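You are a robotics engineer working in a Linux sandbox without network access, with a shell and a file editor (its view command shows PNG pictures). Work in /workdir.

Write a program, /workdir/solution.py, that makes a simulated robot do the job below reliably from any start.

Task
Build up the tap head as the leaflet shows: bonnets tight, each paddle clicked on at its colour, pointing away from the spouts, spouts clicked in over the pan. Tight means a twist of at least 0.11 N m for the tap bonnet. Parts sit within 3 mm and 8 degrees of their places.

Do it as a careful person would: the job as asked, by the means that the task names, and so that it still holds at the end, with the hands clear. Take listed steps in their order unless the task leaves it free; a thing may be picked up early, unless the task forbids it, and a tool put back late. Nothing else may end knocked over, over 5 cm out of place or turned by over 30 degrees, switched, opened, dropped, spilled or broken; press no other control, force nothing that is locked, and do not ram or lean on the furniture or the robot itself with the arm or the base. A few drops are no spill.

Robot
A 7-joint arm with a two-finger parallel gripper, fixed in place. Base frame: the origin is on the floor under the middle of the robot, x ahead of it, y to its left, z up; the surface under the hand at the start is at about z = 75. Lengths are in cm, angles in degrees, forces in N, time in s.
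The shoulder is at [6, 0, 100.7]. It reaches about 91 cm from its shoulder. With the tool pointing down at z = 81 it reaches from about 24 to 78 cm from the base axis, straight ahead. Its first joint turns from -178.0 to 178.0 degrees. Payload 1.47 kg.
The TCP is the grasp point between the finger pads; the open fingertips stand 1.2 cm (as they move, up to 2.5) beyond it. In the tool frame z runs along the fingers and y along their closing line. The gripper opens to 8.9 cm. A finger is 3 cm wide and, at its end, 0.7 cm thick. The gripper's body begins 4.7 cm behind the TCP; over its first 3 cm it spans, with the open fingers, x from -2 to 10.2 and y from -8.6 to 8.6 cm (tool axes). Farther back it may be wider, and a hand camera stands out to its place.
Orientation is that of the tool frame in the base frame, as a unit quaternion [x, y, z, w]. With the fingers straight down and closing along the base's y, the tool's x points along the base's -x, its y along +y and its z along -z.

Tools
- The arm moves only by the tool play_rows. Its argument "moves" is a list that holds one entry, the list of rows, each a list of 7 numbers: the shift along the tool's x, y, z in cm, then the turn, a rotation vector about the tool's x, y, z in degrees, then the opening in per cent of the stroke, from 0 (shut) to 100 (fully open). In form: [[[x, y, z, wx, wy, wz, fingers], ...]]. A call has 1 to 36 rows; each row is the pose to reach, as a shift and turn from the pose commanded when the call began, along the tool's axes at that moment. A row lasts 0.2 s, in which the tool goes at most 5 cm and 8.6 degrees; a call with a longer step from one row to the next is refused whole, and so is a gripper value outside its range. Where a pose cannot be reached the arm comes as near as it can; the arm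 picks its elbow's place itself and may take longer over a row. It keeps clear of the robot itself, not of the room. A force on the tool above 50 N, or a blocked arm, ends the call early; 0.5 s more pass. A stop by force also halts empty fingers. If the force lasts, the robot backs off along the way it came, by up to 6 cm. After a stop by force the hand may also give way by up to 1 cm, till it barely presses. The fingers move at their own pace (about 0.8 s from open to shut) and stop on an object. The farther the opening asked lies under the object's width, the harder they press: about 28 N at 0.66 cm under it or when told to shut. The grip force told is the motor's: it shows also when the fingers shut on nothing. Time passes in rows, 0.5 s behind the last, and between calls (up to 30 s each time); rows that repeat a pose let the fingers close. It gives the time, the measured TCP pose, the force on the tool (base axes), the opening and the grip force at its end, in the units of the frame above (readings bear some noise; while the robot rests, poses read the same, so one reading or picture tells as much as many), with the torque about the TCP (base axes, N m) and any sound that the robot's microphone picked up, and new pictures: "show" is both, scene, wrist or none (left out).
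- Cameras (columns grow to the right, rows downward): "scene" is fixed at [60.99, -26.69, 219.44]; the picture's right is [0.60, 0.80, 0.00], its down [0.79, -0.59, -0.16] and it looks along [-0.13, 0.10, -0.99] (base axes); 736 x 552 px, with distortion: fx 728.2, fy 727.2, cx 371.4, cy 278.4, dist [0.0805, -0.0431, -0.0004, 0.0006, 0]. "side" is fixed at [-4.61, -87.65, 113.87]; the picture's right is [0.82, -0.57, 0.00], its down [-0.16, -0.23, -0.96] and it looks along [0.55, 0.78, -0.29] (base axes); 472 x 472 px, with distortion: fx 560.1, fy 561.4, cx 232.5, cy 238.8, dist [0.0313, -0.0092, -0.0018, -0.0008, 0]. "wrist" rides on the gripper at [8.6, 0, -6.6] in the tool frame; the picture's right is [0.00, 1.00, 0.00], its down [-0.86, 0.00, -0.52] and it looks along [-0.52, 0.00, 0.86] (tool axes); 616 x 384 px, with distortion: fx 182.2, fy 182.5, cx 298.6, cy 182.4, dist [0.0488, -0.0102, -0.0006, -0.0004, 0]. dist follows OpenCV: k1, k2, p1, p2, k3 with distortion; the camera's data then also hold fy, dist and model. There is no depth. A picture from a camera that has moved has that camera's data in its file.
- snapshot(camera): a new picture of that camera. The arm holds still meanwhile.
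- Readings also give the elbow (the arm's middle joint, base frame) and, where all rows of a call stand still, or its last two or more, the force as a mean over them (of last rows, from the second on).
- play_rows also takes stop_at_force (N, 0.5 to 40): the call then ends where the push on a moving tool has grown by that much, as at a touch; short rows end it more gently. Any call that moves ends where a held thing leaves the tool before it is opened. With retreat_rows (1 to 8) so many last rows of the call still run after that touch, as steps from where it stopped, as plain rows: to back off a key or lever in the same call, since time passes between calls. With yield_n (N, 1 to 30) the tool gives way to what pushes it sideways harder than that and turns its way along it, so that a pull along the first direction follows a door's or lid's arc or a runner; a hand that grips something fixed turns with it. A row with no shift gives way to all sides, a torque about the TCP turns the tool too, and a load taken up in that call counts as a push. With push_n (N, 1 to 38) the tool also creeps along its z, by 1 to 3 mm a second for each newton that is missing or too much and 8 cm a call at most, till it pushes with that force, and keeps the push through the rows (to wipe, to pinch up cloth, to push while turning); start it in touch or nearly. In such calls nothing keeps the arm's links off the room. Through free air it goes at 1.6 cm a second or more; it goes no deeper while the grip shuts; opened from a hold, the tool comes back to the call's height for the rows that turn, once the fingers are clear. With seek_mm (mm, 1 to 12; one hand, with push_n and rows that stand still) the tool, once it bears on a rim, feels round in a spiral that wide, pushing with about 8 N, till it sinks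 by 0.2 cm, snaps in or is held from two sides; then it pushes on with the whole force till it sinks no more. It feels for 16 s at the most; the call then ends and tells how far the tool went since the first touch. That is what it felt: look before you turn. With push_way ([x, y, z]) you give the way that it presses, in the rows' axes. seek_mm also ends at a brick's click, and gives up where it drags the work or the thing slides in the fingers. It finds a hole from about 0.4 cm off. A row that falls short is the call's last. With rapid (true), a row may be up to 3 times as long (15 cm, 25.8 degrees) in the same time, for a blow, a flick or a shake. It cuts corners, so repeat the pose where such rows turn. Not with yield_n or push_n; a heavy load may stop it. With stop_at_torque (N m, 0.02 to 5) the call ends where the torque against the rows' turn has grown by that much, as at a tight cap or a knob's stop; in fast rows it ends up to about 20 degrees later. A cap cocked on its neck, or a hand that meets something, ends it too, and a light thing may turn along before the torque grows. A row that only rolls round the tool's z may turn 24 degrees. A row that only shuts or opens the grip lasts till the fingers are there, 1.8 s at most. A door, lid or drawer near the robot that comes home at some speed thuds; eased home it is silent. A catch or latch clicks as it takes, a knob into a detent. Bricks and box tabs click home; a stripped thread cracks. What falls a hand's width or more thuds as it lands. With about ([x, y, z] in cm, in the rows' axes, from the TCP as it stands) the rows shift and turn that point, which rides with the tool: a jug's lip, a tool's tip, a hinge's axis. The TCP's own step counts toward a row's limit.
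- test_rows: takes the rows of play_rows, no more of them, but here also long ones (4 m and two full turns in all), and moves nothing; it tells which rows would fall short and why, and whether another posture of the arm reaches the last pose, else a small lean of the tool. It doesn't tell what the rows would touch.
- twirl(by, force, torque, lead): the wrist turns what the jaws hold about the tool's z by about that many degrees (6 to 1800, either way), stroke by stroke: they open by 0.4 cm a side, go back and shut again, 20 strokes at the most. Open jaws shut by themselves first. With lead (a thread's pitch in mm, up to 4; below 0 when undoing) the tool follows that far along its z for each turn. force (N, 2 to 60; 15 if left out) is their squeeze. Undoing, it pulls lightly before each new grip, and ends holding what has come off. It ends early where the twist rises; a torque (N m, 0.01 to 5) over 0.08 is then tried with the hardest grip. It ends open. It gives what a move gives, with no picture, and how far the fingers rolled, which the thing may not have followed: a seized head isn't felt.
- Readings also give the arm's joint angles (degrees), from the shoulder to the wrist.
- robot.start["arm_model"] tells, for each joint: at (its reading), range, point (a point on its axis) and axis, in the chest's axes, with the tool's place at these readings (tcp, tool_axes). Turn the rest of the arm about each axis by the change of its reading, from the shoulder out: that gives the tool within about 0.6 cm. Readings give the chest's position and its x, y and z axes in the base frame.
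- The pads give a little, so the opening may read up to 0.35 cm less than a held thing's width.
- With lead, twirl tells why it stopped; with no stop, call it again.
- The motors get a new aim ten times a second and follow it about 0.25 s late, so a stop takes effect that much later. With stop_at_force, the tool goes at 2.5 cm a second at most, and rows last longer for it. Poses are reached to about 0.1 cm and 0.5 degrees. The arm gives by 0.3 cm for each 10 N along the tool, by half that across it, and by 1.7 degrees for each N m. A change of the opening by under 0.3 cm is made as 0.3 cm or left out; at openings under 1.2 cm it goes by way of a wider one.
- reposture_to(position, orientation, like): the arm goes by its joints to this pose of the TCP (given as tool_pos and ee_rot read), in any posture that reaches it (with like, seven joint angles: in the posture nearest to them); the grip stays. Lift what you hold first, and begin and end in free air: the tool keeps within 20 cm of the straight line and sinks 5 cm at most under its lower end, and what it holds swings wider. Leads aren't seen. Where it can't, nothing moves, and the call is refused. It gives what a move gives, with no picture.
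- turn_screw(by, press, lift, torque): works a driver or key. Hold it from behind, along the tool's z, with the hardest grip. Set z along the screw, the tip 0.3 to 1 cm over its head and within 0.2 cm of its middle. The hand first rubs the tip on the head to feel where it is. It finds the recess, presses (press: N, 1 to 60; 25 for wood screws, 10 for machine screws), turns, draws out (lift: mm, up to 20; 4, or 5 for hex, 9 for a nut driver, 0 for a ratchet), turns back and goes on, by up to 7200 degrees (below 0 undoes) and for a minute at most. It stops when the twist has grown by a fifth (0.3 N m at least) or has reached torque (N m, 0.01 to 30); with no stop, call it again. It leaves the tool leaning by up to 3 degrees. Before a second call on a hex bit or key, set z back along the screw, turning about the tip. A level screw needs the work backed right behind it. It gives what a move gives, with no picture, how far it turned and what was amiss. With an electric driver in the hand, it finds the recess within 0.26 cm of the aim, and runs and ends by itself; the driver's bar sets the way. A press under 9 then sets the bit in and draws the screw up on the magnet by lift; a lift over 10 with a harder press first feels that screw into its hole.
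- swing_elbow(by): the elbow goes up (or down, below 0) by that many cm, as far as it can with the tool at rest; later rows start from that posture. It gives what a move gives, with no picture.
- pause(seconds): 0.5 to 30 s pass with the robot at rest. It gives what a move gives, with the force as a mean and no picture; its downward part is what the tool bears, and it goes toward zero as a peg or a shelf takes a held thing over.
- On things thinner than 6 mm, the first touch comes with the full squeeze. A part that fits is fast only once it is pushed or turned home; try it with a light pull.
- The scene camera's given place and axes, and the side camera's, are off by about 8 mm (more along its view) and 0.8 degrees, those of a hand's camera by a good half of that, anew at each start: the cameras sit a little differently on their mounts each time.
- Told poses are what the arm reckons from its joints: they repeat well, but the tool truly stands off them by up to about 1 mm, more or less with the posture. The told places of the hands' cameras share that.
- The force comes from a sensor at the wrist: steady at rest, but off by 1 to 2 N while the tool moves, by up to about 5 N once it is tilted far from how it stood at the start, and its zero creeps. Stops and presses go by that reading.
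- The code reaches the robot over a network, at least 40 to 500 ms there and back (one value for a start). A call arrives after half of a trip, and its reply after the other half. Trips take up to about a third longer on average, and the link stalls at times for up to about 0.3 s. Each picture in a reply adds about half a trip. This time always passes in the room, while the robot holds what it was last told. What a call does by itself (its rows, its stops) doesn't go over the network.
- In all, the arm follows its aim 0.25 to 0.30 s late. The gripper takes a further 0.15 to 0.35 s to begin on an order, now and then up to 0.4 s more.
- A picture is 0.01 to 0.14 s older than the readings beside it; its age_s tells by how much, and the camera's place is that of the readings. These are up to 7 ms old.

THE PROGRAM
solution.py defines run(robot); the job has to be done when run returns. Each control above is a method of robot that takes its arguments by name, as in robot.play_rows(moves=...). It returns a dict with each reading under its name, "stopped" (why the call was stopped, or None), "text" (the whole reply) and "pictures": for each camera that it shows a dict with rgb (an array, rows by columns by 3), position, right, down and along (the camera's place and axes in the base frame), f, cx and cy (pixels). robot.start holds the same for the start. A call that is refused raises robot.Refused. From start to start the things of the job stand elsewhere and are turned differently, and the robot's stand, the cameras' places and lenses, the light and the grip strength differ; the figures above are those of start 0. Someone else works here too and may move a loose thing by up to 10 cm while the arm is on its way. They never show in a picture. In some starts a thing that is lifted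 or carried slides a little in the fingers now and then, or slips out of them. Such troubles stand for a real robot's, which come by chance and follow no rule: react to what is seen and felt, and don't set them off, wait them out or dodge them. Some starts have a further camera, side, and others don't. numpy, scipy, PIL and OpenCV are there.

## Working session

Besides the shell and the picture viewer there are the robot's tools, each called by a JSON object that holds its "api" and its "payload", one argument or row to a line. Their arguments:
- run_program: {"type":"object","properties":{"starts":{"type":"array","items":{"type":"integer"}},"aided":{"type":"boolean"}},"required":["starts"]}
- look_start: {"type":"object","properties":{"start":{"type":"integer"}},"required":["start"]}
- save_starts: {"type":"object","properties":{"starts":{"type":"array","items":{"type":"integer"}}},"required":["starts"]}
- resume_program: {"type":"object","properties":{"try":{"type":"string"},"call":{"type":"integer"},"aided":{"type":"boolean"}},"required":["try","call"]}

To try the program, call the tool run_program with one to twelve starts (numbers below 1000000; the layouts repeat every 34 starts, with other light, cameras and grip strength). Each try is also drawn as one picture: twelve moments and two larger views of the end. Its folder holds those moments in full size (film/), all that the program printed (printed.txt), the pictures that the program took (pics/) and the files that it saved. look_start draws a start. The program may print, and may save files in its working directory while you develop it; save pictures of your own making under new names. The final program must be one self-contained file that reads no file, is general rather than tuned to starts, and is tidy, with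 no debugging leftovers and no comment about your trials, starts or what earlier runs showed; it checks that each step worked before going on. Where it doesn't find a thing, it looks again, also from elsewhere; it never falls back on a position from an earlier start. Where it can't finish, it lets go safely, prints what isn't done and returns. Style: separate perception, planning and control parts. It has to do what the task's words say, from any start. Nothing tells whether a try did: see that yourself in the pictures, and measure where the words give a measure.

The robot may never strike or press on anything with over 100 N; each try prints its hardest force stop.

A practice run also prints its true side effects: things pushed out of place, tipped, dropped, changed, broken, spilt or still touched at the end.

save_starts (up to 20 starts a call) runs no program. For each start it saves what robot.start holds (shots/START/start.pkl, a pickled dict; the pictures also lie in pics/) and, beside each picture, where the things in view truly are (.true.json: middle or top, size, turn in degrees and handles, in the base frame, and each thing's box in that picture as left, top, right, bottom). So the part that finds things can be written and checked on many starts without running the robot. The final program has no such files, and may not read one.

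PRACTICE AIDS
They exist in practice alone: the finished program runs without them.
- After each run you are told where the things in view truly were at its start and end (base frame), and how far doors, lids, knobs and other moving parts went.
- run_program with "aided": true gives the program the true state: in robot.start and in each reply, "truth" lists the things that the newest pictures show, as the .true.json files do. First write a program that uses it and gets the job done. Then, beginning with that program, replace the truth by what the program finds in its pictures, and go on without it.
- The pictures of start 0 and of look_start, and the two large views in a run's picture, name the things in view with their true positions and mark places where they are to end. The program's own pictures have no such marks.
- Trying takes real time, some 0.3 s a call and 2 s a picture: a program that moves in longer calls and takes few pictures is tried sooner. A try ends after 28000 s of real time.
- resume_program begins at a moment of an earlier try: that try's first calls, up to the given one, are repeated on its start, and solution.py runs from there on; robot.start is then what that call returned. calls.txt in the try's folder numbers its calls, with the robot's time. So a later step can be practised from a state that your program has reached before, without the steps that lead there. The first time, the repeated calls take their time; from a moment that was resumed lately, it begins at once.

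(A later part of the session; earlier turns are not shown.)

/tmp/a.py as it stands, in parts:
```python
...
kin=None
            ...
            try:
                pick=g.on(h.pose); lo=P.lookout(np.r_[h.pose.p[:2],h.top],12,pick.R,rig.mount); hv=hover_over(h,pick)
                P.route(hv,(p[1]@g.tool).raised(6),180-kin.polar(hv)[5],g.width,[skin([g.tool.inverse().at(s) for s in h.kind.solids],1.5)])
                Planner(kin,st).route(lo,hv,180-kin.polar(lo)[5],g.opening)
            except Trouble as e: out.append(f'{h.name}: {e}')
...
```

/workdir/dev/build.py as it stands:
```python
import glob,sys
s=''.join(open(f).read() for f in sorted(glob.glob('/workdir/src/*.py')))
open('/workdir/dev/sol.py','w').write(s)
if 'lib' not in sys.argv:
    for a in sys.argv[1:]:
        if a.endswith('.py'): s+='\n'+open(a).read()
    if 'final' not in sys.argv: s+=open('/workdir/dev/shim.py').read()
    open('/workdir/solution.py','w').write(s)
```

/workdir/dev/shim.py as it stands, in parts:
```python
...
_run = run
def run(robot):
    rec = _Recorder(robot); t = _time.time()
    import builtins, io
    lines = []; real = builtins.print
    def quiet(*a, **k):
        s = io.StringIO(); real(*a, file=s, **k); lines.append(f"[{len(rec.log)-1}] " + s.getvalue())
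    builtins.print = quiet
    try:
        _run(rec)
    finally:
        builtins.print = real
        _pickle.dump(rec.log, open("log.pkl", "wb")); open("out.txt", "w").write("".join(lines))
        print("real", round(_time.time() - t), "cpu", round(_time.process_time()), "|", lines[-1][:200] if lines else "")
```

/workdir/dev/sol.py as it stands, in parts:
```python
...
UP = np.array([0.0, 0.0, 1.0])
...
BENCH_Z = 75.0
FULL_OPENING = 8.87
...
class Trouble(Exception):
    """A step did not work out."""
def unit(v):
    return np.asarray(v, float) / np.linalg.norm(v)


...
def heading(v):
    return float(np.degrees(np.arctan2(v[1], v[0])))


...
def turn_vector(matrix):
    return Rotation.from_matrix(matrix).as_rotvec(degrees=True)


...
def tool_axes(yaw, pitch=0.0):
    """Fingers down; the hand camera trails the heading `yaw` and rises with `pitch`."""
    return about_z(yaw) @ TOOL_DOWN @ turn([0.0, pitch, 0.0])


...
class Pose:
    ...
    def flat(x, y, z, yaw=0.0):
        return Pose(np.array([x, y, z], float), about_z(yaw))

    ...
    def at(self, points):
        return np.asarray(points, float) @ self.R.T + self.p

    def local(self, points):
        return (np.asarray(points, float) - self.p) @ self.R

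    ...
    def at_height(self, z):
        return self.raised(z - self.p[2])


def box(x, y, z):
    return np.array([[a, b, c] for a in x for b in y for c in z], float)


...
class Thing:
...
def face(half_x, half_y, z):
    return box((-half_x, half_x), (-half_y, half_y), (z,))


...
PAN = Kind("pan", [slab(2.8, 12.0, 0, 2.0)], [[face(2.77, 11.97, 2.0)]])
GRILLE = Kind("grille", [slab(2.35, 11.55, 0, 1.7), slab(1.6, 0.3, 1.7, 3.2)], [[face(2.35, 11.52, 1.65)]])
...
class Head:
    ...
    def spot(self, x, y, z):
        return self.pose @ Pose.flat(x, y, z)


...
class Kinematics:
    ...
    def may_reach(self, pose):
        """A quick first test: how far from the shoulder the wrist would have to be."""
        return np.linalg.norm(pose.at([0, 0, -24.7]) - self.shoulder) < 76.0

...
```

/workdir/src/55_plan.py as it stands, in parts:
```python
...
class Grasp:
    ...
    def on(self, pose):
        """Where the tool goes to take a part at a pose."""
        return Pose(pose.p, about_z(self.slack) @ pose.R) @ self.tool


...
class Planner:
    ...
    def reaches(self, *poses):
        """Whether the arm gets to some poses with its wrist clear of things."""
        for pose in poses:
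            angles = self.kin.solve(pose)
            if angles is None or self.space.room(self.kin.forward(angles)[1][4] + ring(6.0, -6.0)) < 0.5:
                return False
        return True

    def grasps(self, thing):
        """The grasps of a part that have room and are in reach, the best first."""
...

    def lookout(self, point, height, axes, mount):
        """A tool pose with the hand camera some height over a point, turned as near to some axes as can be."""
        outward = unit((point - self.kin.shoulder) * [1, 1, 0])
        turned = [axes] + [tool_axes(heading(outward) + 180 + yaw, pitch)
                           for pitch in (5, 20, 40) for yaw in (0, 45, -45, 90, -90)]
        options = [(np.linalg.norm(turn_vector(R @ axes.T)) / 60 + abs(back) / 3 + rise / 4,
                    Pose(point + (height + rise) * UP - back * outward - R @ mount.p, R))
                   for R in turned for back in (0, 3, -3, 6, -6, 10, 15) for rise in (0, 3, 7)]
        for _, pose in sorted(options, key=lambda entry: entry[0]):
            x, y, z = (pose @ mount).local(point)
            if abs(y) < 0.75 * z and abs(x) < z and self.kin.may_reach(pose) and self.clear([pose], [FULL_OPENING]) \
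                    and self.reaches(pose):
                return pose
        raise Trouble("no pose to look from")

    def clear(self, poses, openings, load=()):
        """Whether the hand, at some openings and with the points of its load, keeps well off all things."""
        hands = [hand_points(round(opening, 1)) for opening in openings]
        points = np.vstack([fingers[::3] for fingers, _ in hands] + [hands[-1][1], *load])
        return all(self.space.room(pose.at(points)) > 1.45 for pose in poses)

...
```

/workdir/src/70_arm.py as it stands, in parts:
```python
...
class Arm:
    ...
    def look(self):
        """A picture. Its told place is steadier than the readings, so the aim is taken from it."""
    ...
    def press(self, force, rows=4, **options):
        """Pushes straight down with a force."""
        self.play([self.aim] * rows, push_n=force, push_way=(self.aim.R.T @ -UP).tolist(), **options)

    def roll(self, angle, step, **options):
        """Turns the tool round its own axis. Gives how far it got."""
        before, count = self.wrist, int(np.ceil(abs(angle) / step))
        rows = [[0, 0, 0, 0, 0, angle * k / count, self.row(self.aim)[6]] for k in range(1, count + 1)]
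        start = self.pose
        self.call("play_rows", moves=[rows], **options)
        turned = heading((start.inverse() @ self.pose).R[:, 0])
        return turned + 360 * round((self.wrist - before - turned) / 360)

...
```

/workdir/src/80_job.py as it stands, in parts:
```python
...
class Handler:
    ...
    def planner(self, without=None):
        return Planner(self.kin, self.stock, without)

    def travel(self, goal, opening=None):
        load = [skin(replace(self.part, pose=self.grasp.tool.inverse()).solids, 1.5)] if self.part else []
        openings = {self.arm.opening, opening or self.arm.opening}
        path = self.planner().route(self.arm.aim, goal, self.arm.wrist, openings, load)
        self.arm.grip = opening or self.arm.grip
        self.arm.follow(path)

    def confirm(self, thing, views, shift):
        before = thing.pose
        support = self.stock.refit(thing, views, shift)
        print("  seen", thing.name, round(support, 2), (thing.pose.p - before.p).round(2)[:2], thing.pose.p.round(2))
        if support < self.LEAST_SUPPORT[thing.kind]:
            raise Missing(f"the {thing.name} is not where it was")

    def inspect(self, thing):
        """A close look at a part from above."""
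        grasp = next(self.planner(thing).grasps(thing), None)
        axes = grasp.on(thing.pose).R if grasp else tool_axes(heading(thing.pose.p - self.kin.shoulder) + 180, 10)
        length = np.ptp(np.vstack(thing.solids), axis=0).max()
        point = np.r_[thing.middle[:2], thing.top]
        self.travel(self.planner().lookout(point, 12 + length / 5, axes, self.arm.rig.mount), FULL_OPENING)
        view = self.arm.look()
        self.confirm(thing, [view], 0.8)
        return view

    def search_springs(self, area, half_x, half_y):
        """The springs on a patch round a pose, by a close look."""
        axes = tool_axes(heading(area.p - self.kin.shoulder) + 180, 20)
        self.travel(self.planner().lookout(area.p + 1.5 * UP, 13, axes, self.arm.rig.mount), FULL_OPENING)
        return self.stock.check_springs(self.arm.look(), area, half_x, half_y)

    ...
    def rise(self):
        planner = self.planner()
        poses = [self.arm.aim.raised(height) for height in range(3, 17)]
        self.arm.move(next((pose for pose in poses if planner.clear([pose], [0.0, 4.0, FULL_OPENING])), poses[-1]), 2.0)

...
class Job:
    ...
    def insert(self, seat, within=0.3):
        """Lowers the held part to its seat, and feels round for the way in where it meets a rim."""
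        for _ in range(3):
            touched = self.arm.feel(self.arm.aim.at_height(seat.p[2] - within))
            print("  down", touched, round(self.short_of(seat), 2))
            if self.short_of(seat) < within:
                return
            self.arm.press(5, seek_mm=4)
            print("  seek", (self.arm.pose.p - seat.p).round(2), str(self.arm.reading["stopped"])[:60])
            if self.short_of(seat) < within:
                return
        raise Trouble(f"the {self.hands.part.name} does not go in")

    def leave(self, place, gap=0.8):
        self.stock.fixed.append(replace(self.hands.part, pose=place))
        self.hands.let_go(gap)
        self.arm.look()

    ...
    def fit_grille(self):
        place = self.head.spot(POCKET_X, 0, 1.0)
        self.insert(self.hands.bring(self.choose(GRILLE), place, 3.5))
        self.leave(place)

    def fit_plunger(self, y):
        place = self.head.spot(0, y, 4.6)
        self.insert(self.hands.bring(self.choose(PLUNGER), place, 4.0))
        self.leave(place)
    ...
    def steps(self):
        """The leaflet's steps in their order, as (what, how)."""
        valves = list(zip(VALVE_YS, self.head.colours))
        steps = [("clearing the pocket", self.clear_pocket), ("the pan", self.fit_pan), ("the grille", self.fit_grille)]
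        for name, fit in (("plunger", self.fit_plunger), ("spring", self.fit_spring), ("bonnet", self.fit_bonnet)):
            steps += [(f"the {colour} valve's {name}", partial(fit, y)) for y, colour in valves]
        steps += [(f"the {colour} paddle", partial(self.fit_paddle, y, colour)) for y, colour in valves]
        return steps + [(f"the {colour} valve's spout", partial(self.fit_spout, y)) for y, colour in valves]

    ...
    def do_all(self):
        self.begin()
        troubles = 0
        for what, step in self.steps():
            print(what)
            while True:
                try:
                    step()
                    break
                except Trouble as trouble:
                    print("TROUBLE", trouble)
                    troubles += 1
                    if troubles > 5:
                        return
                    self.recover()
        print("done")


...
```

View /workdir/v/a.png

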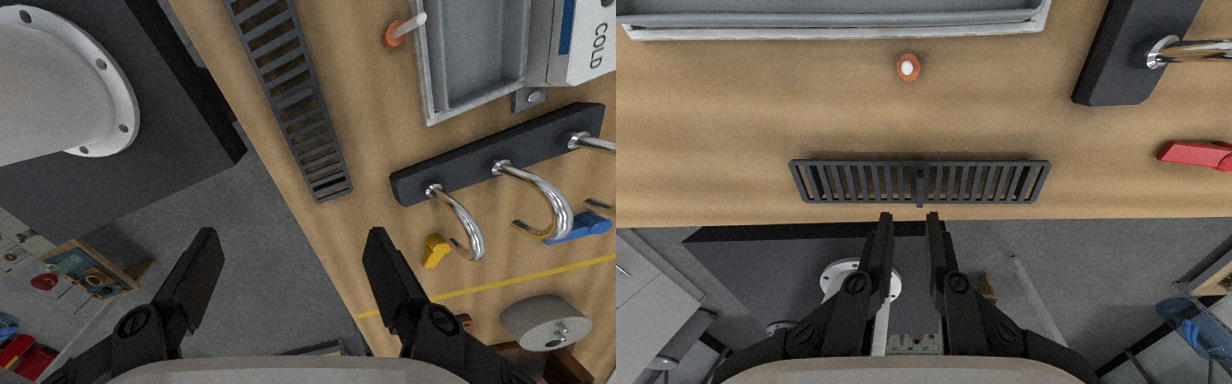

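```bash
cd /workdir; python - <<'E'
p='src/55_plan.py'; s=open(p).read()
a=s.index("    def lookout("); b=s.index("    def clear(")
s=s[:a]+'''    def lookout(self, points, height, axes, mount):
        """A tool pose with the hand camera some height over some points, turned as near to some axes as can be."""
        middle = points.mean(0)
        outward = unit((middle - self.kin.shoulder) * [1, 1, 0])
        turned = [axes] + [tool_axes(heading(outward) + 180 + yaw, pitch)
                           for pitch in (5, 20, 40) for yaw in (0, 25, -25, 50, -50, 90, -90)]
        options = [(np.linalg.norm(turn_vector(R @ axes.T)) / 60 + abs(back) / 3 + rise / 4,
                    Pose(middle + (height + rise) * UP - back * outward - R @ mount.p, R))
                   for R in turned for back in (0, 3, -3, 6, -6, 10, 15) for rise in (0, 3, 7)]
        for _, pose in sorted(options, key=lambda entry: entry[0]):
            x, y, z = (pose @ mount).local(points).T
            if (np.abs(x) < 1.2 * z).all() and (y > -0.85 * z).all() and (y < 0.3 * z).all() \\
                    and self.kin.may_reach(pose) and self.clear([pose], [FULL_OPENING]) and self.reaches(pose):
                return pose
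        raise Trouble("no pose to look from")

'''+s[b:]
open(p,'w').write(s)
p='src/70_arm.py'; s=open(p).read()
s=s.replace('''    def roll(self''','''    def ease_off(self):
        """Takes a push back while giving way sideways, so that the arm has no spring left in it."""
        self.press(1, rows=10, yield_n=1)

    def roll(self''')
open(p,'w').write(s)
p='src/80_job.py'; s=open(p).read()
a=s.index("        grasp = next(self.planner(thing).grasps(thing), None)"); b=s.index("        view = self.arm.look()\n        self.confirm(thing, [view]")
s=s[:a]+'''        axes = tool_axes(heading(thing.pose.p - self.kin.shoulder) + 180, 10)
        if thing.kind in (PAN, GRILLE):
            axes = min((tool_axes(thing.pose.yaw + yaw, 15) for yaw in (0, 180)), key=lambda R: np.linalg.norm(R - axes))
        elif grasp := next(self.planner(thing).grasps(thing), None):
            axes = grasp.on(thing.pose).R
        corners = np.vstack(thing.solids)
        points = box(*zip(corners.min(0)[:2], corners.max(0)[:2]), (thing.top,)) if thing.kind.round else corners
        self.travel(self.planner().lookout(points, thing.top + 12 - points[:, 2].mean(), axes, self.arm.rig.mount), FULL_OPENING)
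'''+s[b:]
s=s.replace("self.planner().lookout(area.p + 1.5 * UP, 13,","self.planner().lookout(area.at(face(half_x, half_y, 1.5)), 13,")
s=s.replace('''        self.leave(place)
        outward = heading''','''        self.leave(place)

    def tighten_bonnet(self, y):
        place = self.head.spot(0, y, 6.6)
        outward = heading''')
s=s.replace('''        self.leave(place)
        top = place @''','''        self.leave(place)

    def click_paddle(self, y):
        top = self.head.spot(0, y, 7.8) @''')
s=s.replace('''self.arm.reading["stopped"])
        self.hands.rise()''','''self.arm.reading["stopped"])
        self.arm.ease_off()
        print("  eased", (self.arm.pose.p - top.p).round(2), self.arm.reading["ft_force"], self.arm.reading["stopped"])
        self.hands.rise()''')
s=s.replace('''self.arm.reading["stopped"])
        self.leave(place, 1.0)''','''self.arm.reading["stopped"])
        self.arm.ease_off()
        print("  eased", (self.arm.pose.p - seat.p).round(2), self.arm.reading["ft_force"], self.arm.reading["stopped"])
        self.leave(place, 1.0)''')
s=s.replace('''        for name, fit in (("plunger", self.fit_plunger), ("spring", self.fit_spring), ("bonnet", self.fit_bonnet)):
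            steps += [(f"the {colour} valve's {name}", partial(fit, y)) for y, colour in valves]
        steps += [(f"the {colour} paddle", partial(self.fit_paddle, y, colour)) for y, colour in valves]
''','''        for name, fit in (("plunger", self.fit_plunger), ("spring", self.fit_spring)):
            steps += [(f"the {colour} valve's {name}", partial(fit, y)) for y, colour in valves]
        for y, colour in valves:
            steps += [(f"the {colour} valve's bonnet", partial(self.fit_bonnet, y)),
                      (f"tightening the {colour} valve's bonnet", partial(self.tighten_bonnet, y))]
        for y, colour in valves:
            steps += [(f"the {colour} paddle", partial(self.fit_paddle, y, colour)),
                      (f"clicking the {colour} paddle on", partial(self.click_paddle, y))]
''')
s=s.replace('''            while True:
                try:
                    step()
                    break''','''            fitted = len(self.stock.fixed)
            while len(self.stock.fixed) == fitted:
                try:
                    step()
                    break''')
s=s.replace('''        print("done")''','''        self.hands.travel(self.arm.aim.at_height(BENCH_Z + 25))
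        print("done")''')
open(p,'w').write(s)
E
cat > dev/aid.py <<'E'
# dev only: when a part is not found, take it from the truth, to go on collecting data
_choose = Job.choose
def choose(self, kind, colour=""):
    try:
        return _choose(self, kind, colour)
    except Trouble:
        seen = {}
        for e in self.arm.robot.log[-22:]:
            for t in e[2].get("truth") or []:
                if kind.name in t["name"] and colour in t["name"] and all(np.linalg.norm(f.middle - t["centre"]) > 0.5 for f in self.stock.fixed):
                    seen[tuple(t["centre"])] = t
        print("AID", list(seen.values()))
        for t in seen.values():
            if t["tilt"] < 15 and kind in (PAN, GRILLE):
                thing = Thing(kind, Pose.flat(*t["centre"][:2], t["centre"][2] - kind.height / 2, t["yaw"] + 90))
                self.stock.loose.append(thing)
                return thing
        raise SystemExit
Job.choose = choose
E
sed -i 's/        _run(rec)\n//' dev/shim.py; python - <<'E'
p='/workdir/dev/shim.py'; s=open(p).read()
s=s.replace("        _run(rec)\n    finally:","        _run(rec)\n    except SystemExit:\n        pass\n    finally:")
open(p,'w').write(s)
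E
python dev/build.py dev/aid.py; sed -i 's/pick.R,rig.mount/pick.R,rig.mount/; s/P.lookout(np.r_\[h.pose.p\[:2\],h.top\],12/P.lookout(np.r_[h.pose.p[:2],h.top][None],12/; s/,g.width,\[skin/,{g.width},[skin/; s/\[5\],g.opening)/[5],{g.opening})/' /tmp/a.py; dev/py /tmp/a.py
```

```text
start1 3.5+2.6s 
start10 3.0+4.2s MISS spring | spring: no free way for the arm
start36 3.2+3.0s  spring r80 c3.2
start39 3.2+3.2s STAGE paddle r79 c2.1
start45 3.2+3.2s STAGE spring r44 c10.8
start48 3.7+2.7s MISS spring
start50 3.9+3.1s 
start55 3.7+3.3s MISS spring | MISS spring |  plunger r79 c4.2
start58 3.8+2.9s NONE yellow paddle | STAGE spring r41 c5.6
start59 4.0+2.7s  bonnet r83 c3.3
start62 3.6+4.0s NONE spring
start66 4.1+4.2s  spring r84 c3.2
start34 4.0+2.8s MISS spring
```

{"api": "run_program", "payload": {
  "starts": [107,104,105,108,109,110,114,115,117,118],
  "aided": true
}}

```text
start 107: the program ran to its end; ended at 679 s after 335 calls; force stops 0; side effects: taps spout hot is still touched; picture: runs/019_start107/film.png
truly, at the start (base frame, cm): drip pan middle [20.6, 40.0, 76.0], turned 131.0 degrees; drip grille middle [41.8, 14.3, 76.6], turned -50.0 degrees; tap plunger middle [32.3, 67.5, 77.3], turned -46.0 degrees; tap spring middle [14.9, 66.1, 75.7], turned -57.0 degrees; tap plunger middle [20.6, 69.0, 77.3], turned 144.0 degrees; tap spring middle [45.9, 60.4, 75.7], turned -175.0 degrees; tap plunger middle [46.7, 55.6, 77.3], turned 28.0 degrees; tap spring middle [57.4, 49.2, 75.7], turned 44.0 degrees; tap bonnet middle [12.4, 56.3, 75.9], turned 103.0 degrees; red tap paddle middle [66.1, 23.2, 76.0], turned 164.0 degrees; spout middle [52.8, 18.4, 79.3], turned 62.0 degrees; tap bonnet middle [21.5, 63.5, 75.9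], turned 129.0 degrees; yellow tap paddle middle [72.7, 17.7, 76.0], turned -87.0 degrees; spout middle [55.6, 23.7, 79.3], turned 62.0 degrees; tap bonnet middle [14.4, 79.5, 75.9], turned 60.0 degrees; blue tap paddle middle [70.6, 43.1, 76.0], turned 162.0 degrees
truly, at the end (base frame, cm): drip pan middle [38.5, 39.7, 76.6], turned 135.0 degrees; drip grille middle [38.4, 39.8, 77.6], turned 135.0 degrees; tap plunger middle [51.7, 40.9, 81.9], turned -68.0 degrees; tap spring middle [39.5, 53.1, 81.5], turned -79.0 degrees; tap plunger middle [45.6, 46.9, 81.9], turned 117.0 degrees; tap spring middle [45.9, 60.4, 75.7], turned -175.0 degrees; tap plunger middle [39.6, 53.1, 81.9], turned -28.0 degrees; tap spring middle [45.5, 47.0, 81.5], turned 140.0 degrees; tap bonnet middle [12.4, 56.3, 75.9], turned 103.0 degrees; red tap paddle middle [66.1, 23.2, 76.0], turned 164.0 degrees; spout middle [57.0, 5.7, 75.6], turned -11.0 degrees; tap bonnet middle [21.5, 63.5, 75.9], turned 129.0 degrees; yellow tap paddle middle [72.7, 17.7, 76.0], turned -87.0 degrees; spout middle [55.5, 23.7, 79.3], turned 62.0 degrees; tap bonnet middle [14.4, 79.5, 75.9], turned 60.0 degrees; blue tap paddle middle [70.6, 43.1, 76.0], turned 162.0 degrees
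real 255 cpu 30 | [335] TROUBLE the fingers met something beside the spring

start 104: the program ran to its end; ended at 978 s after 419 calls; force stops 0; side effects: none; picture: runs/019_start104/film.png
truly, at the start (base frame, cm): drip pan middle [30.0, 23.8, 76.0], turned -89.0 degrees; drip grille middle [31.5, -3.2, 76.6], turned 82.0 degrees; tap plunger middle [38.7, 23.1, 77.3], turned 105.0 degrees; tap spring middle [64.9, 54.1, 75.7], turned -39.0 degrees; tap plunger middle [41.4, 40.3, 77.3], turned -88.0 degrees; tap spring middle [50.1, 40.9, 75.7], turned 152.0 degrees; tap plunger middle [62.1, 5.0, 77.3], turned -21.0 degrees; tap spring middle [34.3, 41.4, 75.7], turned -18.0 degrees; tap bonnet middle [38.9, 50.2, 75.9], turned -53.0 degrees; red tap paddle middle [29.8, -27.9, 76.0], turned 147.0 degrees; spout middle [42.2, -15.8, 79.3], turned -12.0 degrees; tap bonnet middle [56.0, 45.3, 75.9], turned -167.0 degrees; yellow tap paddle middle [46.7, -32.8, 76.0], turned 78.0 degrees; spout middle [48.0, -17.0, 79.3], turned -12.0 degrees; tap bonnet middle [64.1, 45.5, 75.9], turned -83.0 degrees; blue tap paddle middle [60.7, -32.6, 76.0], turned -114.0 degrees
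truly, at the end (base frame, cm): drip pan middle [45.2, 11.1, 76.6], turned -90.0 degrees; drip grille middle [45.1, 11.2, 77.6], turned 89.0 degrees; tap plunger middle [55.5, 2.6, 81.9], turned 78.0 degrees; tap spring middle [55.4, 19.6, 81.6], turned -150.0 degrees; tap plunger middle [55.5, 11.1, 81.9], turned -135.0 degrees; tap spring middle [55.5, 11.1, 81.5], turned 127.0 degrees; tap spring middle [55.5, 2.6, 81.6], turned -84.0 degrees; tap bonnet middle [55.5, 19.5, 81.9], turned -98.0 degrees; red tap paddle middle [57.3, 19.5, 83.8], turned -91.0 degrees; spout middle [48.6, 19.5, 81.6], turned -89.0 degrees; tap bonnet middle [55.5, 11.0, 81.9], turned 168.0 degrees; yellow tap paddle middle [57.3, 11.1, 83.8], turned -88.0 degrees; spout middle [48.6, 11.0, 81.6], turned -90.0 degrees; tap bonnet middle [55.5, 2.5, 81.9], turned -119.0 degrees; blue tap paddle middle [57.3, 2.5, 83.8], turned -90.0 degrees; spout middle [48.7, 2.5, 81.6], turned -89.0 degrees
real 399 cpu 24 | [419] done

start 105: the program ran to its end; ended at 895 s after 402 calls; force stops 0; side effects: none; picture: runs/019_start105/film.png
truly, at the start (base frame, cm): drip pan middle [31.7, 19.4, 76.0], turned -93.0 degrees; drip grille middle [32.8, -11.6, 76.6], turned 79.0 degrees; tap plunger middle [51.6, 32.2, 77.3], turned -99.0 degrees; tap spring middle [62.6, -2.5, 75.7], turned 51.0 degrees; tap plunger middle [62.0, 27.0, 77.3], turned 58.0 degrees; tap spring middle [47.2, 48.6, 75.7], turned 89.0 degrees; tap plunger middle [62.4, 6.8, 77.3], turned -144.0 degrees; tap spring middle [37.8, 18.8, 75.7], turned 64.0 degrees; tap bonnet middle [42.5, 43.7, 75.9], turned 141.0 degrees; red tap paddle middle [37.6, -28.6, 76.0], turned 145.0 degrees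; spout middle [43.2, -22.4, 79.3], turned 11.0 degrees; tap bonnet middle [49.3, 37.4, 75.9], turned 113.0 degrees; yellow tap paddle middle [43.4, -38.0, 76.0], turned -57.0 degrees; spout middle [49.1, -21.3, 79.3], turned 11.0 degrees; tap bonnet middle [70.1, 40.6, 75.9], turned -4.0 degrees; blue tap paddle middle [69.9, -25.3, 76.0], turned -84.0 degrees
truly, at the end (base frame, cm): drip pan middle [45.4, 5.9, 76.6], turned -90.0 degrees; drip grille middle [45.6, 5.7, 77.6], turned 90.0 degrees; tap plunger middle [55.5, 6.0, 81.9], turned -132.0 degrees; tap spring middle [55.5, 5.9, 81.5], turned 50.0 degrees; tap plunger middle [55.5, -2.5, 81.9], turned 32.0 degrees; tap spring middle [55.5, 14.6, 81.6], turned 18.0 degrees; tap plunger middle [55.5, 14.6, 81.9], turned -174.0 degrees; tap spring middle [55.4, -2.4, 81.5], turned 35.0 degrees; tap bonnet middle [55.5, 14.5, 81.9], turned 98.0 degrees; red tap paddle middle [57.3, 14.5, 83.8], turned -90.0 degrees; spout middle [48.6, 6.0, 81.6], turned -90.0 degrees; tap bonnet middle [55.5, 6.0, 81.9], turned 85.0 degrees; yellow tap paddle middle [57.3, 6.1, 83.8], turned -89.0 degrees; spout middle [48.7, -2.5, 81.6], turned -90.0 degrees; tap bonnet middle [55.5, -2.5, 81.9], turned -42.0 degrees; blue tap paddle middle [57.4, -2.5, 83.8], turned -90.0 degrees
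real 366 cpu 19 | [402] done

start 108: the program ran to its end; ended at 1080 s after 402 calls; force stops 0; side effects: none; picture: runs/019_start108/film.png
truly, at the start (base frame, cm): drip pan middle [34.6, 21.5, 76.0], turned -88.0 degrees; drip grille middle [35.3, -11.0, 76.6], turned -90.0 degrees; tap plunger middle [37.8, 40.9, 77.3], turned 134.0 degrees; tap spring middle [51.8, 16.2, 76.3], turned 106.0 degrees; tap plunger middle [56.5, 37.5, 77.3], turned -64.0 degrees; tap spring middle [52.0, 38.1, 75.7], turned 49.0 degrees; tap plunger middle [69.7, 17.2, 77.3], turned -148.0 degrees; tap spring middle [43.8, 12.4, 75.7], turned -54.0 degrees; tap bonnet middle [45.9, 39.8, 75.9], turned 64.0 degrees; red tap paddle middle [40.7, -41.2, 76.0], turned -146.0 degrees; spout middle [57.6, -20.7, 79.3], turned 36.0 degrees; tap bonnet middle [65.2, 31.3, 75.9], turned 100.0 degrees; yellow tap paddle middle [61.3, -32.6, 76.0], turned -168.0 degrees; spout middle [62.5, -17.1, 79.3], turned 36.0 degrees; tap bonnet middle [59.0, 46.2, 75.9], turned -107.0 degrees; blue tap paddle middle [75.7, -17.6, 76.0], turned -81.0 degrees
truly, at the end (base frame, cm): drip pan middle [50.3, 5.9, 76.6], turned -90.0 degrees; drip grille middle [50.3, 6.0, 77.6], turned -89.0 degrees; tap plunger middle [60.4, 6.0, 81.9], turned 90.0 degrees; tap spring middle [60.5, -2.4, 81.6], turned 91.0 degrees; tap plunger middle [60.5, -2.4, 81.9], turned -100.0 degrees; tap spring middle [60.4, 14.5, 81.6], turned 8.0 degrees; tap plunger middle [60.4, 14.6, 81.9], turned 71.0 degrees; tap spring middle [60.5, 6.1, 81.6], turned -46.0 degrees; tap bonnet middle [60.5, 6.0, 81.9], turned 28.0 degrees; red tap paddle middle [62.3, 14.5, 83.8], turned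 -91.0 degrees; spout middle [57.6, -20.7, 79.3], turned 36.0 degrees; tap bonnet middle [60.5, -2.5, 81.9], turned 66.0 degrees; yellow tap paddle middle [62.3, 6.0, 83.8], turned -91.0 degrees; spout middle [62.5, -17.1, 79.3], turned 36.0 degrees; tap bonnet middle [60.5, 14.5, 81.9], turned -87.0 degrees; blue tap paddle middle [62.4, -2.5, 83.8], turned -90.0 degrees
real 398 cpu 23 | [402] AID [{'name': 'spout', 'centre': [57.6, -20.7, 79.3], 'size': [1.6, 7.3, 7.9], 'yaw': 36.0, 'tilt': 3, 'foot_top_z': [75.1, 83.4]}, {'name': 'spout', 'centre': [62.5, -17.1, 79.3], 'size': [1.6,

start 109: the program crashed; ended at 730 s after 307 calls; force stops 0; side effects: taps grille is still touched; picture: runs/019_start109/film.png
truly, at the start (base frame, cm): drip pan middle [33.7, 9.6, 76.0], turned -101.0 degrees; drip grille middle [32.2, -21.3, 76.6], turned -80.0 degrees; tap plunger middle [29.4, 34.2, 77.3], turned 146.0 degrees; tap spring middle [45.4, 4.2, 76.3], turned -59.0 degrees; tap plunger middle [61.6, -2.8, 77.3], turned 34.0 degrees; tap spring middle [63.5, -6.5, 75.7], turned 54.0 degrees; tap plunger middle [62.9, 13.8, 77.3], turned -29.0 degrees; tap spring middle [34.1, 33.6, 75.7], turned 103.0 degrees; tap bonnet middle [29.6, 28.6, 75.9], turned 102.0 degrees; red tap paddle middle [36.8, -37.9, 76.0], turned -118.0 degrees; spout middle [40.7, -28.2, 79.3], turned -16.0 degrees; tap bonnet middle [47.9, 25.7, 75.9], turned 101.0 degrees; yellow tap paddle middle [52.7, -45.7, 76.0], turned 125.0 degrees; spout middle [46.5, -29.9, 79.3], turned -16.0 degrees; tap bonnet middle [60.1, 27.8, 75.9], turned 117.0 degrees; blue tap paddle middle [63.1, -40.2, 76.0], turned -171.0 degrees
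truly, at the end (base frame, cm): drip pan middle [45.2, -7.6, 77.0], turned 90.0 degrees; drip grille middle [45.1, -4.2, 80.8], turned 91.0 degrees; tap plunger middle [29.4, 34.2, 77.3], turned 146.0 degrees; tap spring middle [42.4, 31.9, 75.7], turned -38.0 degrees; tap plunger middle [61.6, -2.8, 77.3], turned 34.0 degrees; tap spring middle [63.5, -6.5, 75.7], turned 54.0 degrees; tap plunger middle [62.9, 13.8, 77.3], turned -29.0 degrees; tap spring middle [34.1, 33.6, 75.7], turned 103.0 degrees; tap bonnet middle [29.6, 28.6, 75.9], turned 102.0 degrees; red tap paddle middle [36.8, -37.9, 76.0], turned -118.0 degrees; spout middle [40.7, -28.6, 79.3], turned -15.0 degrees; tap bonnet middle [47.9, 25.7, 75.9], turned 101.0 degrees; yellow tap paddle middle [52.7, -45.7, 76.0], turned 125.0 degrees; spout middle [46.5, -30.2, 79.3], turned -15.0 degrees; tap bonnet middle [60.1, 27.8, 75.9], turned 117.0 degrees; blue tap paddle middle [63.1, -40.2, 76.0], turned -171.0 degrees
real 324 cpu 27 | [306] TROUBLE the grille does not go in

Traceback (most recent call last):
  File "solution.py", line 1859, in do_all
    step()
    ~~~~^^
  File "solution.py", line 1760, in fit_grille
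    self.insert(self.hands.bring(self.choose(GRILLE), place, 3.5))
    ~~~~~~~~~~~^^^^^^^^^^^^^^^^^^^^^^^^^^^^^^^^^^^^^^^^^^^^^^^^^^^
  File "solution.py", line 1735, in insert
    raise Trouble(f"the {self.hands.part.name} does not go in")
<run_path>.Trouble: the grille does not go in

During handling of the above exception, another exception occurred:

Traceback (most recent call last):
  File "solution.py", line 1921, in run
    _run(rec)
    ~~~~^^^^^
  File "solution.py", line 1872, in run
    Job(robot).do_all()
    ~~~~~~~~~~~~~~~~~^^
  File "solution.py", line 1866, in do_all
    self.recover()
    ~~~~~~~~~~~~^^
  File "solution.py", line 1845, in recover
    hands.set_down(hands.planner().free_spot(hands.part.kind, hands.grasp, self.arm.aim.p))
    ~~~~~~~~~~~~~~^^^^^^^^^^^^^^^^^^^^^^^^^^^^^^^^^^^^^^^^^^^^^^^^^^^^^^^^^^^^^^^^^^^^^^^^^
  File "solution.py", line 1654, in set_down
    seat = self.carry(pose, 3.0)
  File "solution.py", line 1634, in carry
    seat = pose @ self.grasp.tool
           ~~~~~^~~~~~~~~~~~~~~~~
TypeError: unsupported operand type(s) for @: 'NoneType' and 'Pose'

start 110: the program ran to its end; ended at 1017 s after 435 calls; force stops 0; side effects: none; picture: runs/019_start110/film.png
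truly, at the start (base frame, cm): drip pan middle [18.3, 32.7, 76.0], turned -50.0 degrees; drip grille middle [40.3, 14.8, 76.6], turned -43.0 degrees; tap plunger middle [7.2, 52.4, 77.3], turned 98.0 degrees; tap spring middle [29.5, 73.2, 75.7], turned -120.0 degrees; tap plunger middle [-3.1, 52.6, 77.3], turned -76.0 degrees; tap spring middle [32.8, 59.9, 75.7], turned -63.0 degrees; tap plunger middle [37.5, 61.8, 77.3], turned -78.0 degrees; tap spring middle [27.6, 45.6, 75.7], turned 91.0 degrees; tap bonnet middle [21.9, 57.2, 75.9], turned -113.0 degrees; red tap paddle middle [58.5, -1.4, 76.0], turned -65.0 degrees; spout middle [56.4, 15.8, 79.3], turned 40.0 degrees; tap bonnet middle [16.2, 53.8, 75.9], turned -84.0 degrees; yellow tap paddle middle [53.2, 5.5, 76.0], turned 112.0 degrees; spout middle [61.0, 19.6, 79.3], turned 40.0 degrees; tap bonnet middle [17.7, 65.3, 75.9], turned -150.0 degrees; blue tap paddle middle [79.7, 22.1, 76.0], turned 132.0 degrees
truly, at the end (base frame, cm): drip pan middle [38.6, 32.8, 76.6], turned 135.0 degrees; drip grille middle [38.6, 32.9, 77.6], turned -45.0 degrees; tap plunger middle [45.6, 39.9, 81.9], turned 64.0 degrees; tap spring middle [51.7, 33.9, 81.6], turned -138.0 degrees; tap plunger middle [39.5, 46.0, 81.9], turned -115.0 degrees; tap spring middle [45.7, 39.9, 81.5], turned -95.0 degrees; tap plunger middle [51.7, 33.9, 81.9], turned -105.0 degrees; tap spring middle [39.5, 46.0, 81.6], turned 99.0 degrees; tap bonnet middle [45.6, 40.0, 81.9], turned -133.0 degrees; red tap paddle middle [40.9, 47.3, 83.8], turned -46.0 degrees; spout middle [34.7, 41.1, 81.6], turned -46.0 degrees; tap bonnet middle [39.6, 46.0, 81.9], turned -111.0 degrees; yellow tap paddle middle [46.8, 41.4, 83.8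], turned -41.0 degrees; spout middle [40.7, 35.2, 81.6], turned -46.0 degrees; tap bonnet middle [51.6, 33.9, 81.9], turned 169.0 degrees; blue tap paddle middle [52.9, 35.3, 83.8], turned -44.0 degrees
real 423 cpu 21 | [435] AID []

start 114: the program ran to its end; ended at 738 s after 363 calls; force stops 0; side effects: none; picture: runs/019_start114/film.png
truly, at the start (base frame, cm): drip pan middle [30.8, 17.8, 76.0], turned -93.0 degrees; drip grille middle [32.5, -9.8, 76.6], turned -87.0 degrees; tap plunger middle [64.4, 41.4, 77.3], turned -39.0 degrees; tap spring middle [50.7, 27.8, 76.7], turned 48.0 degrees; tap plunger middle [60.9, 7.9, 77.3], turned -52.0 degrees; tap spring middle [38.9, -0.6, 75.7], turned 68.0 degrees; tap plunger middle [44.2, 37.9, 77.3], turned 49.0 degrees; tap spring middle [37.9, 14.7, 75.7], turned 55.0 degrees; tap bonnet middle [38.1, 46.3, 75.9], turned -71.0 degrees; red tap paddle middle [31.6, -28.3, 76.0], turned -23.0 degrees; spout middle [43.1, -24.3, 79.3], turned 9.0 degrees; tap bonnet middle [50.9, 39.5, 75.9], turned 143.0 degrees; yellow tap paddle middle [47.3, -32.1, 76.0], turned -1.0 degrees; spout middle [49.0, -23.4, 79.3], turned 9.0 degrees; tap bonnet middle [71.7, 27.0, 75.9], turned -45.0 degrees; blue tap paddle middle [64.1, -30.0, 76.0], turned 15.0 degrees
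truly, at the end (base frame, cm): drip pan middle [45.2, 5.9, 76.6], turned -90.0 degrees; drip grille middle [45.2, 5.8, 77.6], turned -90.0 degrees; tap plunger middle [55.6, 14.5, 81.9], turned -64.0 degrees; tap spring middle [55.4, -2.4, 81.5], turned 25.0 degrees; tap plunger middle [55.5, -2.5, 81.9], turned 137.0 degrees; tap spring middle [55.6, 14.4, 81.5], turned 104.0 degrees; tap plunger middle [55.4, 6.0, 81.9], turned 5.0 degrees; tap spring middle [55.5, 6.0, 81.5], turned 55.0 degrees; tap bonnet middle [55.5, 14.5, 81.9], turned -125.0 degrees; red tap paddle middle [31.6, -28.3, 76.0], turned -23.0 degrees; spout middle [43.1, -24.3, 79.3], turned 9.0 degrees; tap bonnet middle [55.5, 6.0, 81.9], turned 100.0 degrees; yellow tap paddle middle [47.3, -32.1, 76.0], turned -1.0 degrees; spout middle [49.0, -23.4, 79.3], turned 9.0 degrees; tap bonnet middle [71.7, 27.0, 75.9], turned -45.0 degrees; blue tap paddle middle [64.1, -30.0, 76.0], turned 15.0 degrees
real 319 cpu 31 | [363] TROUBLE no free way for the arm

start 115: the program ran to its end; ended at 934 s after 424 calls; force stops 0; side effects: none; picture: runs/019_start115/film.png
truly, at the start (base frame, cm): drip pan middle [18.9, 42.8, 76.0], turned 128.0 degrees; drip grille middle [44.2, 19.0, 76.6], turned 140.0 degrees; tap plunger middle [39.8, 63.7, 77.3], turned 87.0 degrees; tap spring middle [24.9, 52.1, 75.7], turned -131.0 degrees; tap plunger middle [11.8, 63.2, 77.3], turned -109.0 degrees; tap spring middle [52.3, 49.3, 75.7], turned -119.0 degrees; tap plunger middle [19.5, 62.9, 77.3], turned 35.0 degrees; tap spring middle [30.2, 31.0, 75.7], turned -72.0 degrees; tap bonnet middle [16.6, 66.8, 75.9], turned 133.0 degrees; red tap paddle middle [57.4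, 11.3, 76.0], turned -53.0 degrees; spout middle [55.1, 25.4, 79.3], turned 20.0 degrees; tap bonnet middle [21.9, 71.5, 75.9], turned -42.0 degrees; yellow tap paddle middle [59.5, 3.7, 76.0], turned -17.0 degrees; spout middle [60.7, 27.4, 79.3], turned 20.0 degrees; tap bonnet middle [29.5, 69.0, 75.9], turned 61.0 degrees; blue tap paddle middle [76.3, 26.5, 76.0], turned -121.0 degrees
truly, at the end (base frame, cm): drip pan middle [38.4, 39.8, 76.6], turned 135.0 degrees; drip grille middle [38.4, 39.8, 77.6], turned 135.0 degrees; tap plunger middle [39.6, 53.1, 81.9], turned 29.0 degrees; tap spring middle [39.7, 53.1, 81.5], turned 148.0 degrees; tap plunger middle [51.6, 41.1, 81.9], turned -150.0 degrees; tap spring middle [51.6, 41.0, 81.6], turned -141.0 degrees; tap plunger middle [45.6, 47.0, 81.9], turned 5.0 degrees; tap spring middle [45.6, 47.0, 81.5], turned -80.0 degrees; tap bonnet middle [39.6, 53.0, 81.9], turned 110.0 degrees; red tap paddle middle [40.9, 54.3, 83.8], turned -45.0 degrees; spout middle [46.8, 36.1, 81.6], turned -44.0 degrees; tap bonnet middle [51.6, 41.0, 81.9], turned -87.0 degrees; yellow tap paddle middle [46.9, 48.3, 83.8], turned -45.0 degrees; spout middle [34.8, 48.2, 81.6], turned -45.0 degrees; tap bonnet middle [45.6, 47.0, 81.9], turned 38.0 degrees; blue tap paddle middle [53.0, 42.3, 83.8], turned -46.0 degrees
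real 379 cpu 24 | [424] done

start 117: the program ran to its end; ended at 986 s after 428 calls; force stops 0; side effects: none; picture: runs/019_start117/film.png
truly, at the start (base frame, cm): drip pan middle [31.4, 20.1, 76.0], turned -86.0 degrees; drip grille middle [34.5, -12.2, 76.6], turned -70.0 degrees; tap plunger middle [58.0, 29.3, 77.3], turned 176.0 degrees; tap spring middle [44.8, 17.4, 75.7], turned 145.0 degrees; tap plunger middle [61.9, 4.3, 77.3], turned 20.0 degrees; tap spring middle [42.1, 4.7, 76.9], turned -138.0 degrees; tap plunger middle [61.5, 28.6, 77.3], turned -23.0 degrees; tap spring middle [46.3, 34.6, 75.7], turned 123.0 degrees; tap bonnet middle [40.4, 36.4, 75.9], turned 53.0 degrees; red tap paddle middle [38.8, -34.2, 76.0], turned 24.0 degrees; spout middle [48.5, -24.9, 79.3], turned 14.0 degrees; tap bonnet middle [43.4, 41.8, 75.9], turned -6.0 degrees; yellow tap paddle middle [46.7, -33.6, 76.0], turned 98.0 degrees; spout middle [54.4, -23.4, 79.3], turned 14.0 degrees; tap bonnet middle [68.1, 37.7, 75.9], turned 129.0 degrees; blue tap paddle middle [64.6, -33.4, 76.0], turned 71.0 degrees
truly, at the end (base frame, cm): drip pan middle [45.4, 0.9, 76.6], turned -90.0 degrees; drip grille middle [45.6, 0.7, 77.6], turned -90.0 degrees; tap plunger middle [55.4, -7.5, 81.9], turned 140.0 degrees; tap spring middle [55.4, 9.4, 81.5], turned 145.0 degrees; tap spring middle [55.5, -7.5, 81.6], turned -165.0 degrees; tap plunger middle [55.5, 1.0, 81.9], turned -57.0 degrees; tap spring middle [55.5, 1.0, 81.5], turned 83.0 degrees; tap bonnet middle [55.5, 1.0, 81.9], turned 5.0 degrees; red tap paddle middle [57.3, 9.6, 83.8], turned -89.0 degrees; spout middle [48.7, 1.0, 81.6], turned -90.0 degrees; tap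 bonnet middle [55.5, 9.5, 81.9], turned -74.0 degrees; yellow tap paddle middle [57.3, 1.1, 83.8], turned -88.0 degrees; spout middle [48.6, 9.5, 81.6], turned -89.0 degrees; tap bonnet middle [55.5, -7.5, 81.9], turned 91.0 degrees; blue tap paddle middle [57.4, -7.4, 83.8], turned -89.0 degrees; spout middle [48.7, -7.5, 81.6], turned -89.0 degrees
real 401 cpu 20 | [428] done

start 118: the program ran to its end; ended at 710 s after 297 calls; force stops 0; side effects: none; picture: runs/019_start118/film.png
truly, at the start (base frame, cm): drip pan middle [29.7, 22.9, 76.0], turned -92.0 degrees; drip grille middle [43.3, -19.0, 76.6], turned 177.0 degrees; tap plunger middle [37.8, 29.0, 77.3], turned 144.0 degrees; tap spring middle [63.4, 44.0, 75.7], turned -61.0 degrees; tap plunger middle [60.7, 13.3, 77.3], turned 54.0 degrees; tap spring middle [51.5, 39.1, 76.7], turned 42.0 degrees; tap plunger middle [63.1, 36.5, 77.3], turned -106.0 degrees; tap spring middle [63.5, 25.4, 75.7], turned 175.0 degrees; tap bonnet middle [33.5, 54.4, 75.9], turned -12.0 degrees; red tap paddle middle [35.5, -30.0, 76.0], turned 20.0 degrees; spout middle [35.7, -4.7, 79.3], turned -16.0 degrees; tap bonnet middle [51.1, 57.6, 75.9], turned -128.0 degrees; yellow tap paddle middle [51.0, -26.0, 76.0], turned -118.0 degrees; spout middle [41.5, -6.3, 79.3], turned -16.0 degrees; tap bonnet middle [46.4, 52.0, 75.9], turned 172.0 degrees; blue tap paddle middle [73.1, -21.6, 76.0], turned 122.0 degrees
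truly, at the end (base frame, cm): drip pan middle [45.4, 16.1, 76.6], turned -90.0 degrees; drip grille middle [45.3, 16.3, 77.6], turned -91.0 degrees; tap plunger middle [55.4, 7.6, 81.9], turned 113.0 degrees; tap spring middle [55.5, 24.5, 81.5], turned -69.0 degrees; tap spring middle [55.4, 7.6, 81.5], turned 7.0 degrees; tap plunger middle [55.5, 24.5, 81.9], turned 169.0 degrees; tap spring middle [55.5, 15.9, 81.5], turned 71.0 degrees; tap bonnet middle [55.5, 16.0, 81.9], turned -57.0 degrees; red tap paddle middle [35.5, -30.0, 76.0], turned 20.0 degrees; spout middle [35.7, -4.7, 79.3], turned -16.0 degrees; tap bonnet middle [55.5, 24.5, 81.9], turned -165.0 degrees; yellow tap paddle middle [51.0, -26.0, 76.0], turned -118.0 degrees; spout middle [41.5, -6.3, 79.3], turned -16.0 degrees; tap bonnet middle [55.5, 7.5, 81.9], turned 131.0 degrees; blue tap paddle middle [73.1, -21.6, 76.0], turned 122.0 degrees; spout middle [47.2, -8.0, 79.3], turned -16.0 degrees
real 296 cpu 19 | [297] AID [{'name': 'red tap paddle', 'centre': [35.5, -30.0, 76.0], 'size': [2.2, 5.9, 1.9], 'yaw': 20.0, 'tilt': 0, 'foot_top_z': [75.0, 76.9]}]
```

```bash
cd /workdir; for k in 107 104 105 108 109 110 114 115 117 118; do echo == $k; awk '/^\[[0-9]+\] [a-z]/ && !/TROUBLE/ {step=$0} /TROUBLE|AID/ {print substr(step,1,40) " :: " substr($0,1,105)}' runs/019_start$k/out.txt; done; dev/py dev/inhand.py 019_start{107,104,105,108,109,110,114,115,117,118} | cut -c5-; grep -h -A2 "  top" runs/019_start104/out.txt | head -4;  grep -h -A1 "pressed" runs/019_start104/out.txt | tail -2
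```

```text
== 107
[150] the yellow valve's spring :: [152] TROUBLE the spring is not where it was
[193] the blue valve's spring :: [218] TROUBLE the spring is not where it was
[193] the blue valve's spring :: [249] TROUBLE the fingers met something beside the spring
[193] the blue valve's spring :: [278] TROUBLE the fingers met something beside the spring
[193] the blue valve's spring :: [307] TROUBLE the fingers met something beside the spring
[193] the blue valve's spring :: [335] TROUBLE the fingers met something beside the spring
== 104
[131] the red valve's spring :: [131] TROUBLE no free way for the arm
== 105
== 108
[328] the blue paddle :: [330] TROUBLE the blue paddle cannot be got at
[378] the red valve's spout :: [380] TROUBLE the spout cannot be got at
[378] the red valve's spout :: [402] AID [{'name': 'spout', 'centre': [57.6, -20.7, 79.3], 'size': [1.6, 7.3, 7.9], 'yaw': 36.0, 'tilt':
== 109
[91] the grille :: [110] TROUBLE the grille does not go in
[91] the grille :: [160] TROUBLE the grille does not go in
[91] the grille :: [209] TROUBLE the grille does not go in
[91] the grille :: [258] TROUBLE the grille does not go in
[91] the grille :: [306] TROUBLE the grille does not go in
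== 110
[389] the blue valve's spout :: [408] TROUBLE the spout does not go in
[389] the blue valve's spout :: [435] AID []
== 114
[153] the yellow valve's spring :: [155] TROUBLE the spring is not where it was
[265] the blue valve's bonnet :: [267] TROUBLE no free way for the arm
[265] the blue valve's bonnet :: [291] TROUBLE no free way for the arm
[265] the blue valve's bonnet :: [315] TROUBLE no free way for the arm
[265] the blue valve's bonnet :: [339] TROUBLE no free way for the arm
[265] the blue valve's bonnet :: [363] TROUBLE no free way for the arm
== 115
[62] the grille :: [68] TROUBLE the fingers met something beside the grille
== 117
== 118
[134] the red valve's spring :: [142] TROUBLE the spring was not gripped well
[297] the red paddle :: [297] AID [{'name': 'red tap paddle', 'centre': [35.5, -30.0, 76.0], 'size': [2.2, 5.9, 1.9], 'yaw': 20.0
start104 212 tap bonnet [-0.11, 0.02, 1.95] t0 w3.12 | [-0.08, 0.06, 1.98] t1 w3.12 | [-0.04, 0.06, 1.61] t1 w3.08
start109 99 drip grille [0.07, 0.0, 2.72] t0 w0.61 | [0.13, -0.06, 2.69] t0 w0.61 | [0.14, -0.14, 3.09] t0 w0.61 | [-0.02, 0.01, 3.16] t0 w0.61
start109 148 drip grille [-0.09, 0.05, 2.69] t0 w0.61 | [-0.03, 0.07, 2.7] t0 w0.61 | [-0.03, -0.12, 2.69] t0 w0.61 | [-0.05, 0.02, 2.72] t0 w0.61
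start109 294 drip grille [0.01, -0.03, 2.71] t0 w0.61 | [-0.03, -0.05, 2.68] t0 w0.61 | [0.02, -0.03, 3.06] t0 w0.61
start110 52 drip pan [0.1, 0.13, 2.18] t0 w5.6 | [0.11, 0.04, 2.2] t1 w5.6 | [-0.04, -0.16, 2.49] t1 w5.6
start110 302 yellow tap paddle [1.64, 0.03, 1.78] t0 w2.15 | [1.72, 0.01, 1.81] t1 w2.15 | [1.9, -0.11, 1.75] t0 w2.15
start110 330 blue tap paddle [-1.95, -0.23, 1.4] t0 w2.15 | [-1.97, -0.19, 1.45] t0 w2.15 | [-2.15, -0.2, 1.43] t1 w2.15
start110 377 spout [-2.83, -0.06, 3.02] t3 w1.0 | [-2.8, -0.01, 3.05] t3 w1.0 | [-2.66, -0.14, 3.0] t1 w1.0
start114 219 tap bonnet [-0.04, 0.02, 1.95] t0 w3.07 | [-0.04, 0.09, 1.96] t0 w3.07 | [-0.03, 0.1, 1.71] t1 w3.07
start117 348 blue tap paddle [-1.66, -0.29, 1.81] t0 w2.16 | [-1.74, -0.25, 1.87] t0 w2.16 | [-1.88, -0.22, 1.88] t0 w2.16
[304]   top 0.14
[305]   pressed ['heard: snap'] [ 0.06 -0.02  0.  ] [-2.0, -0.7, 32.9] None
[306]   eased [-0.35 -0.21  0.06] [-1.9, -0.2, 2.5] None
--
[414]   pressed ['heard: snap'] [-0.06 -0.07 -0.45] [-0.2, -0.3, 17.9] None
[415]   eased [-0.05 -0.07 -0.44] [-0.3, -0.1, 1.7] None
```

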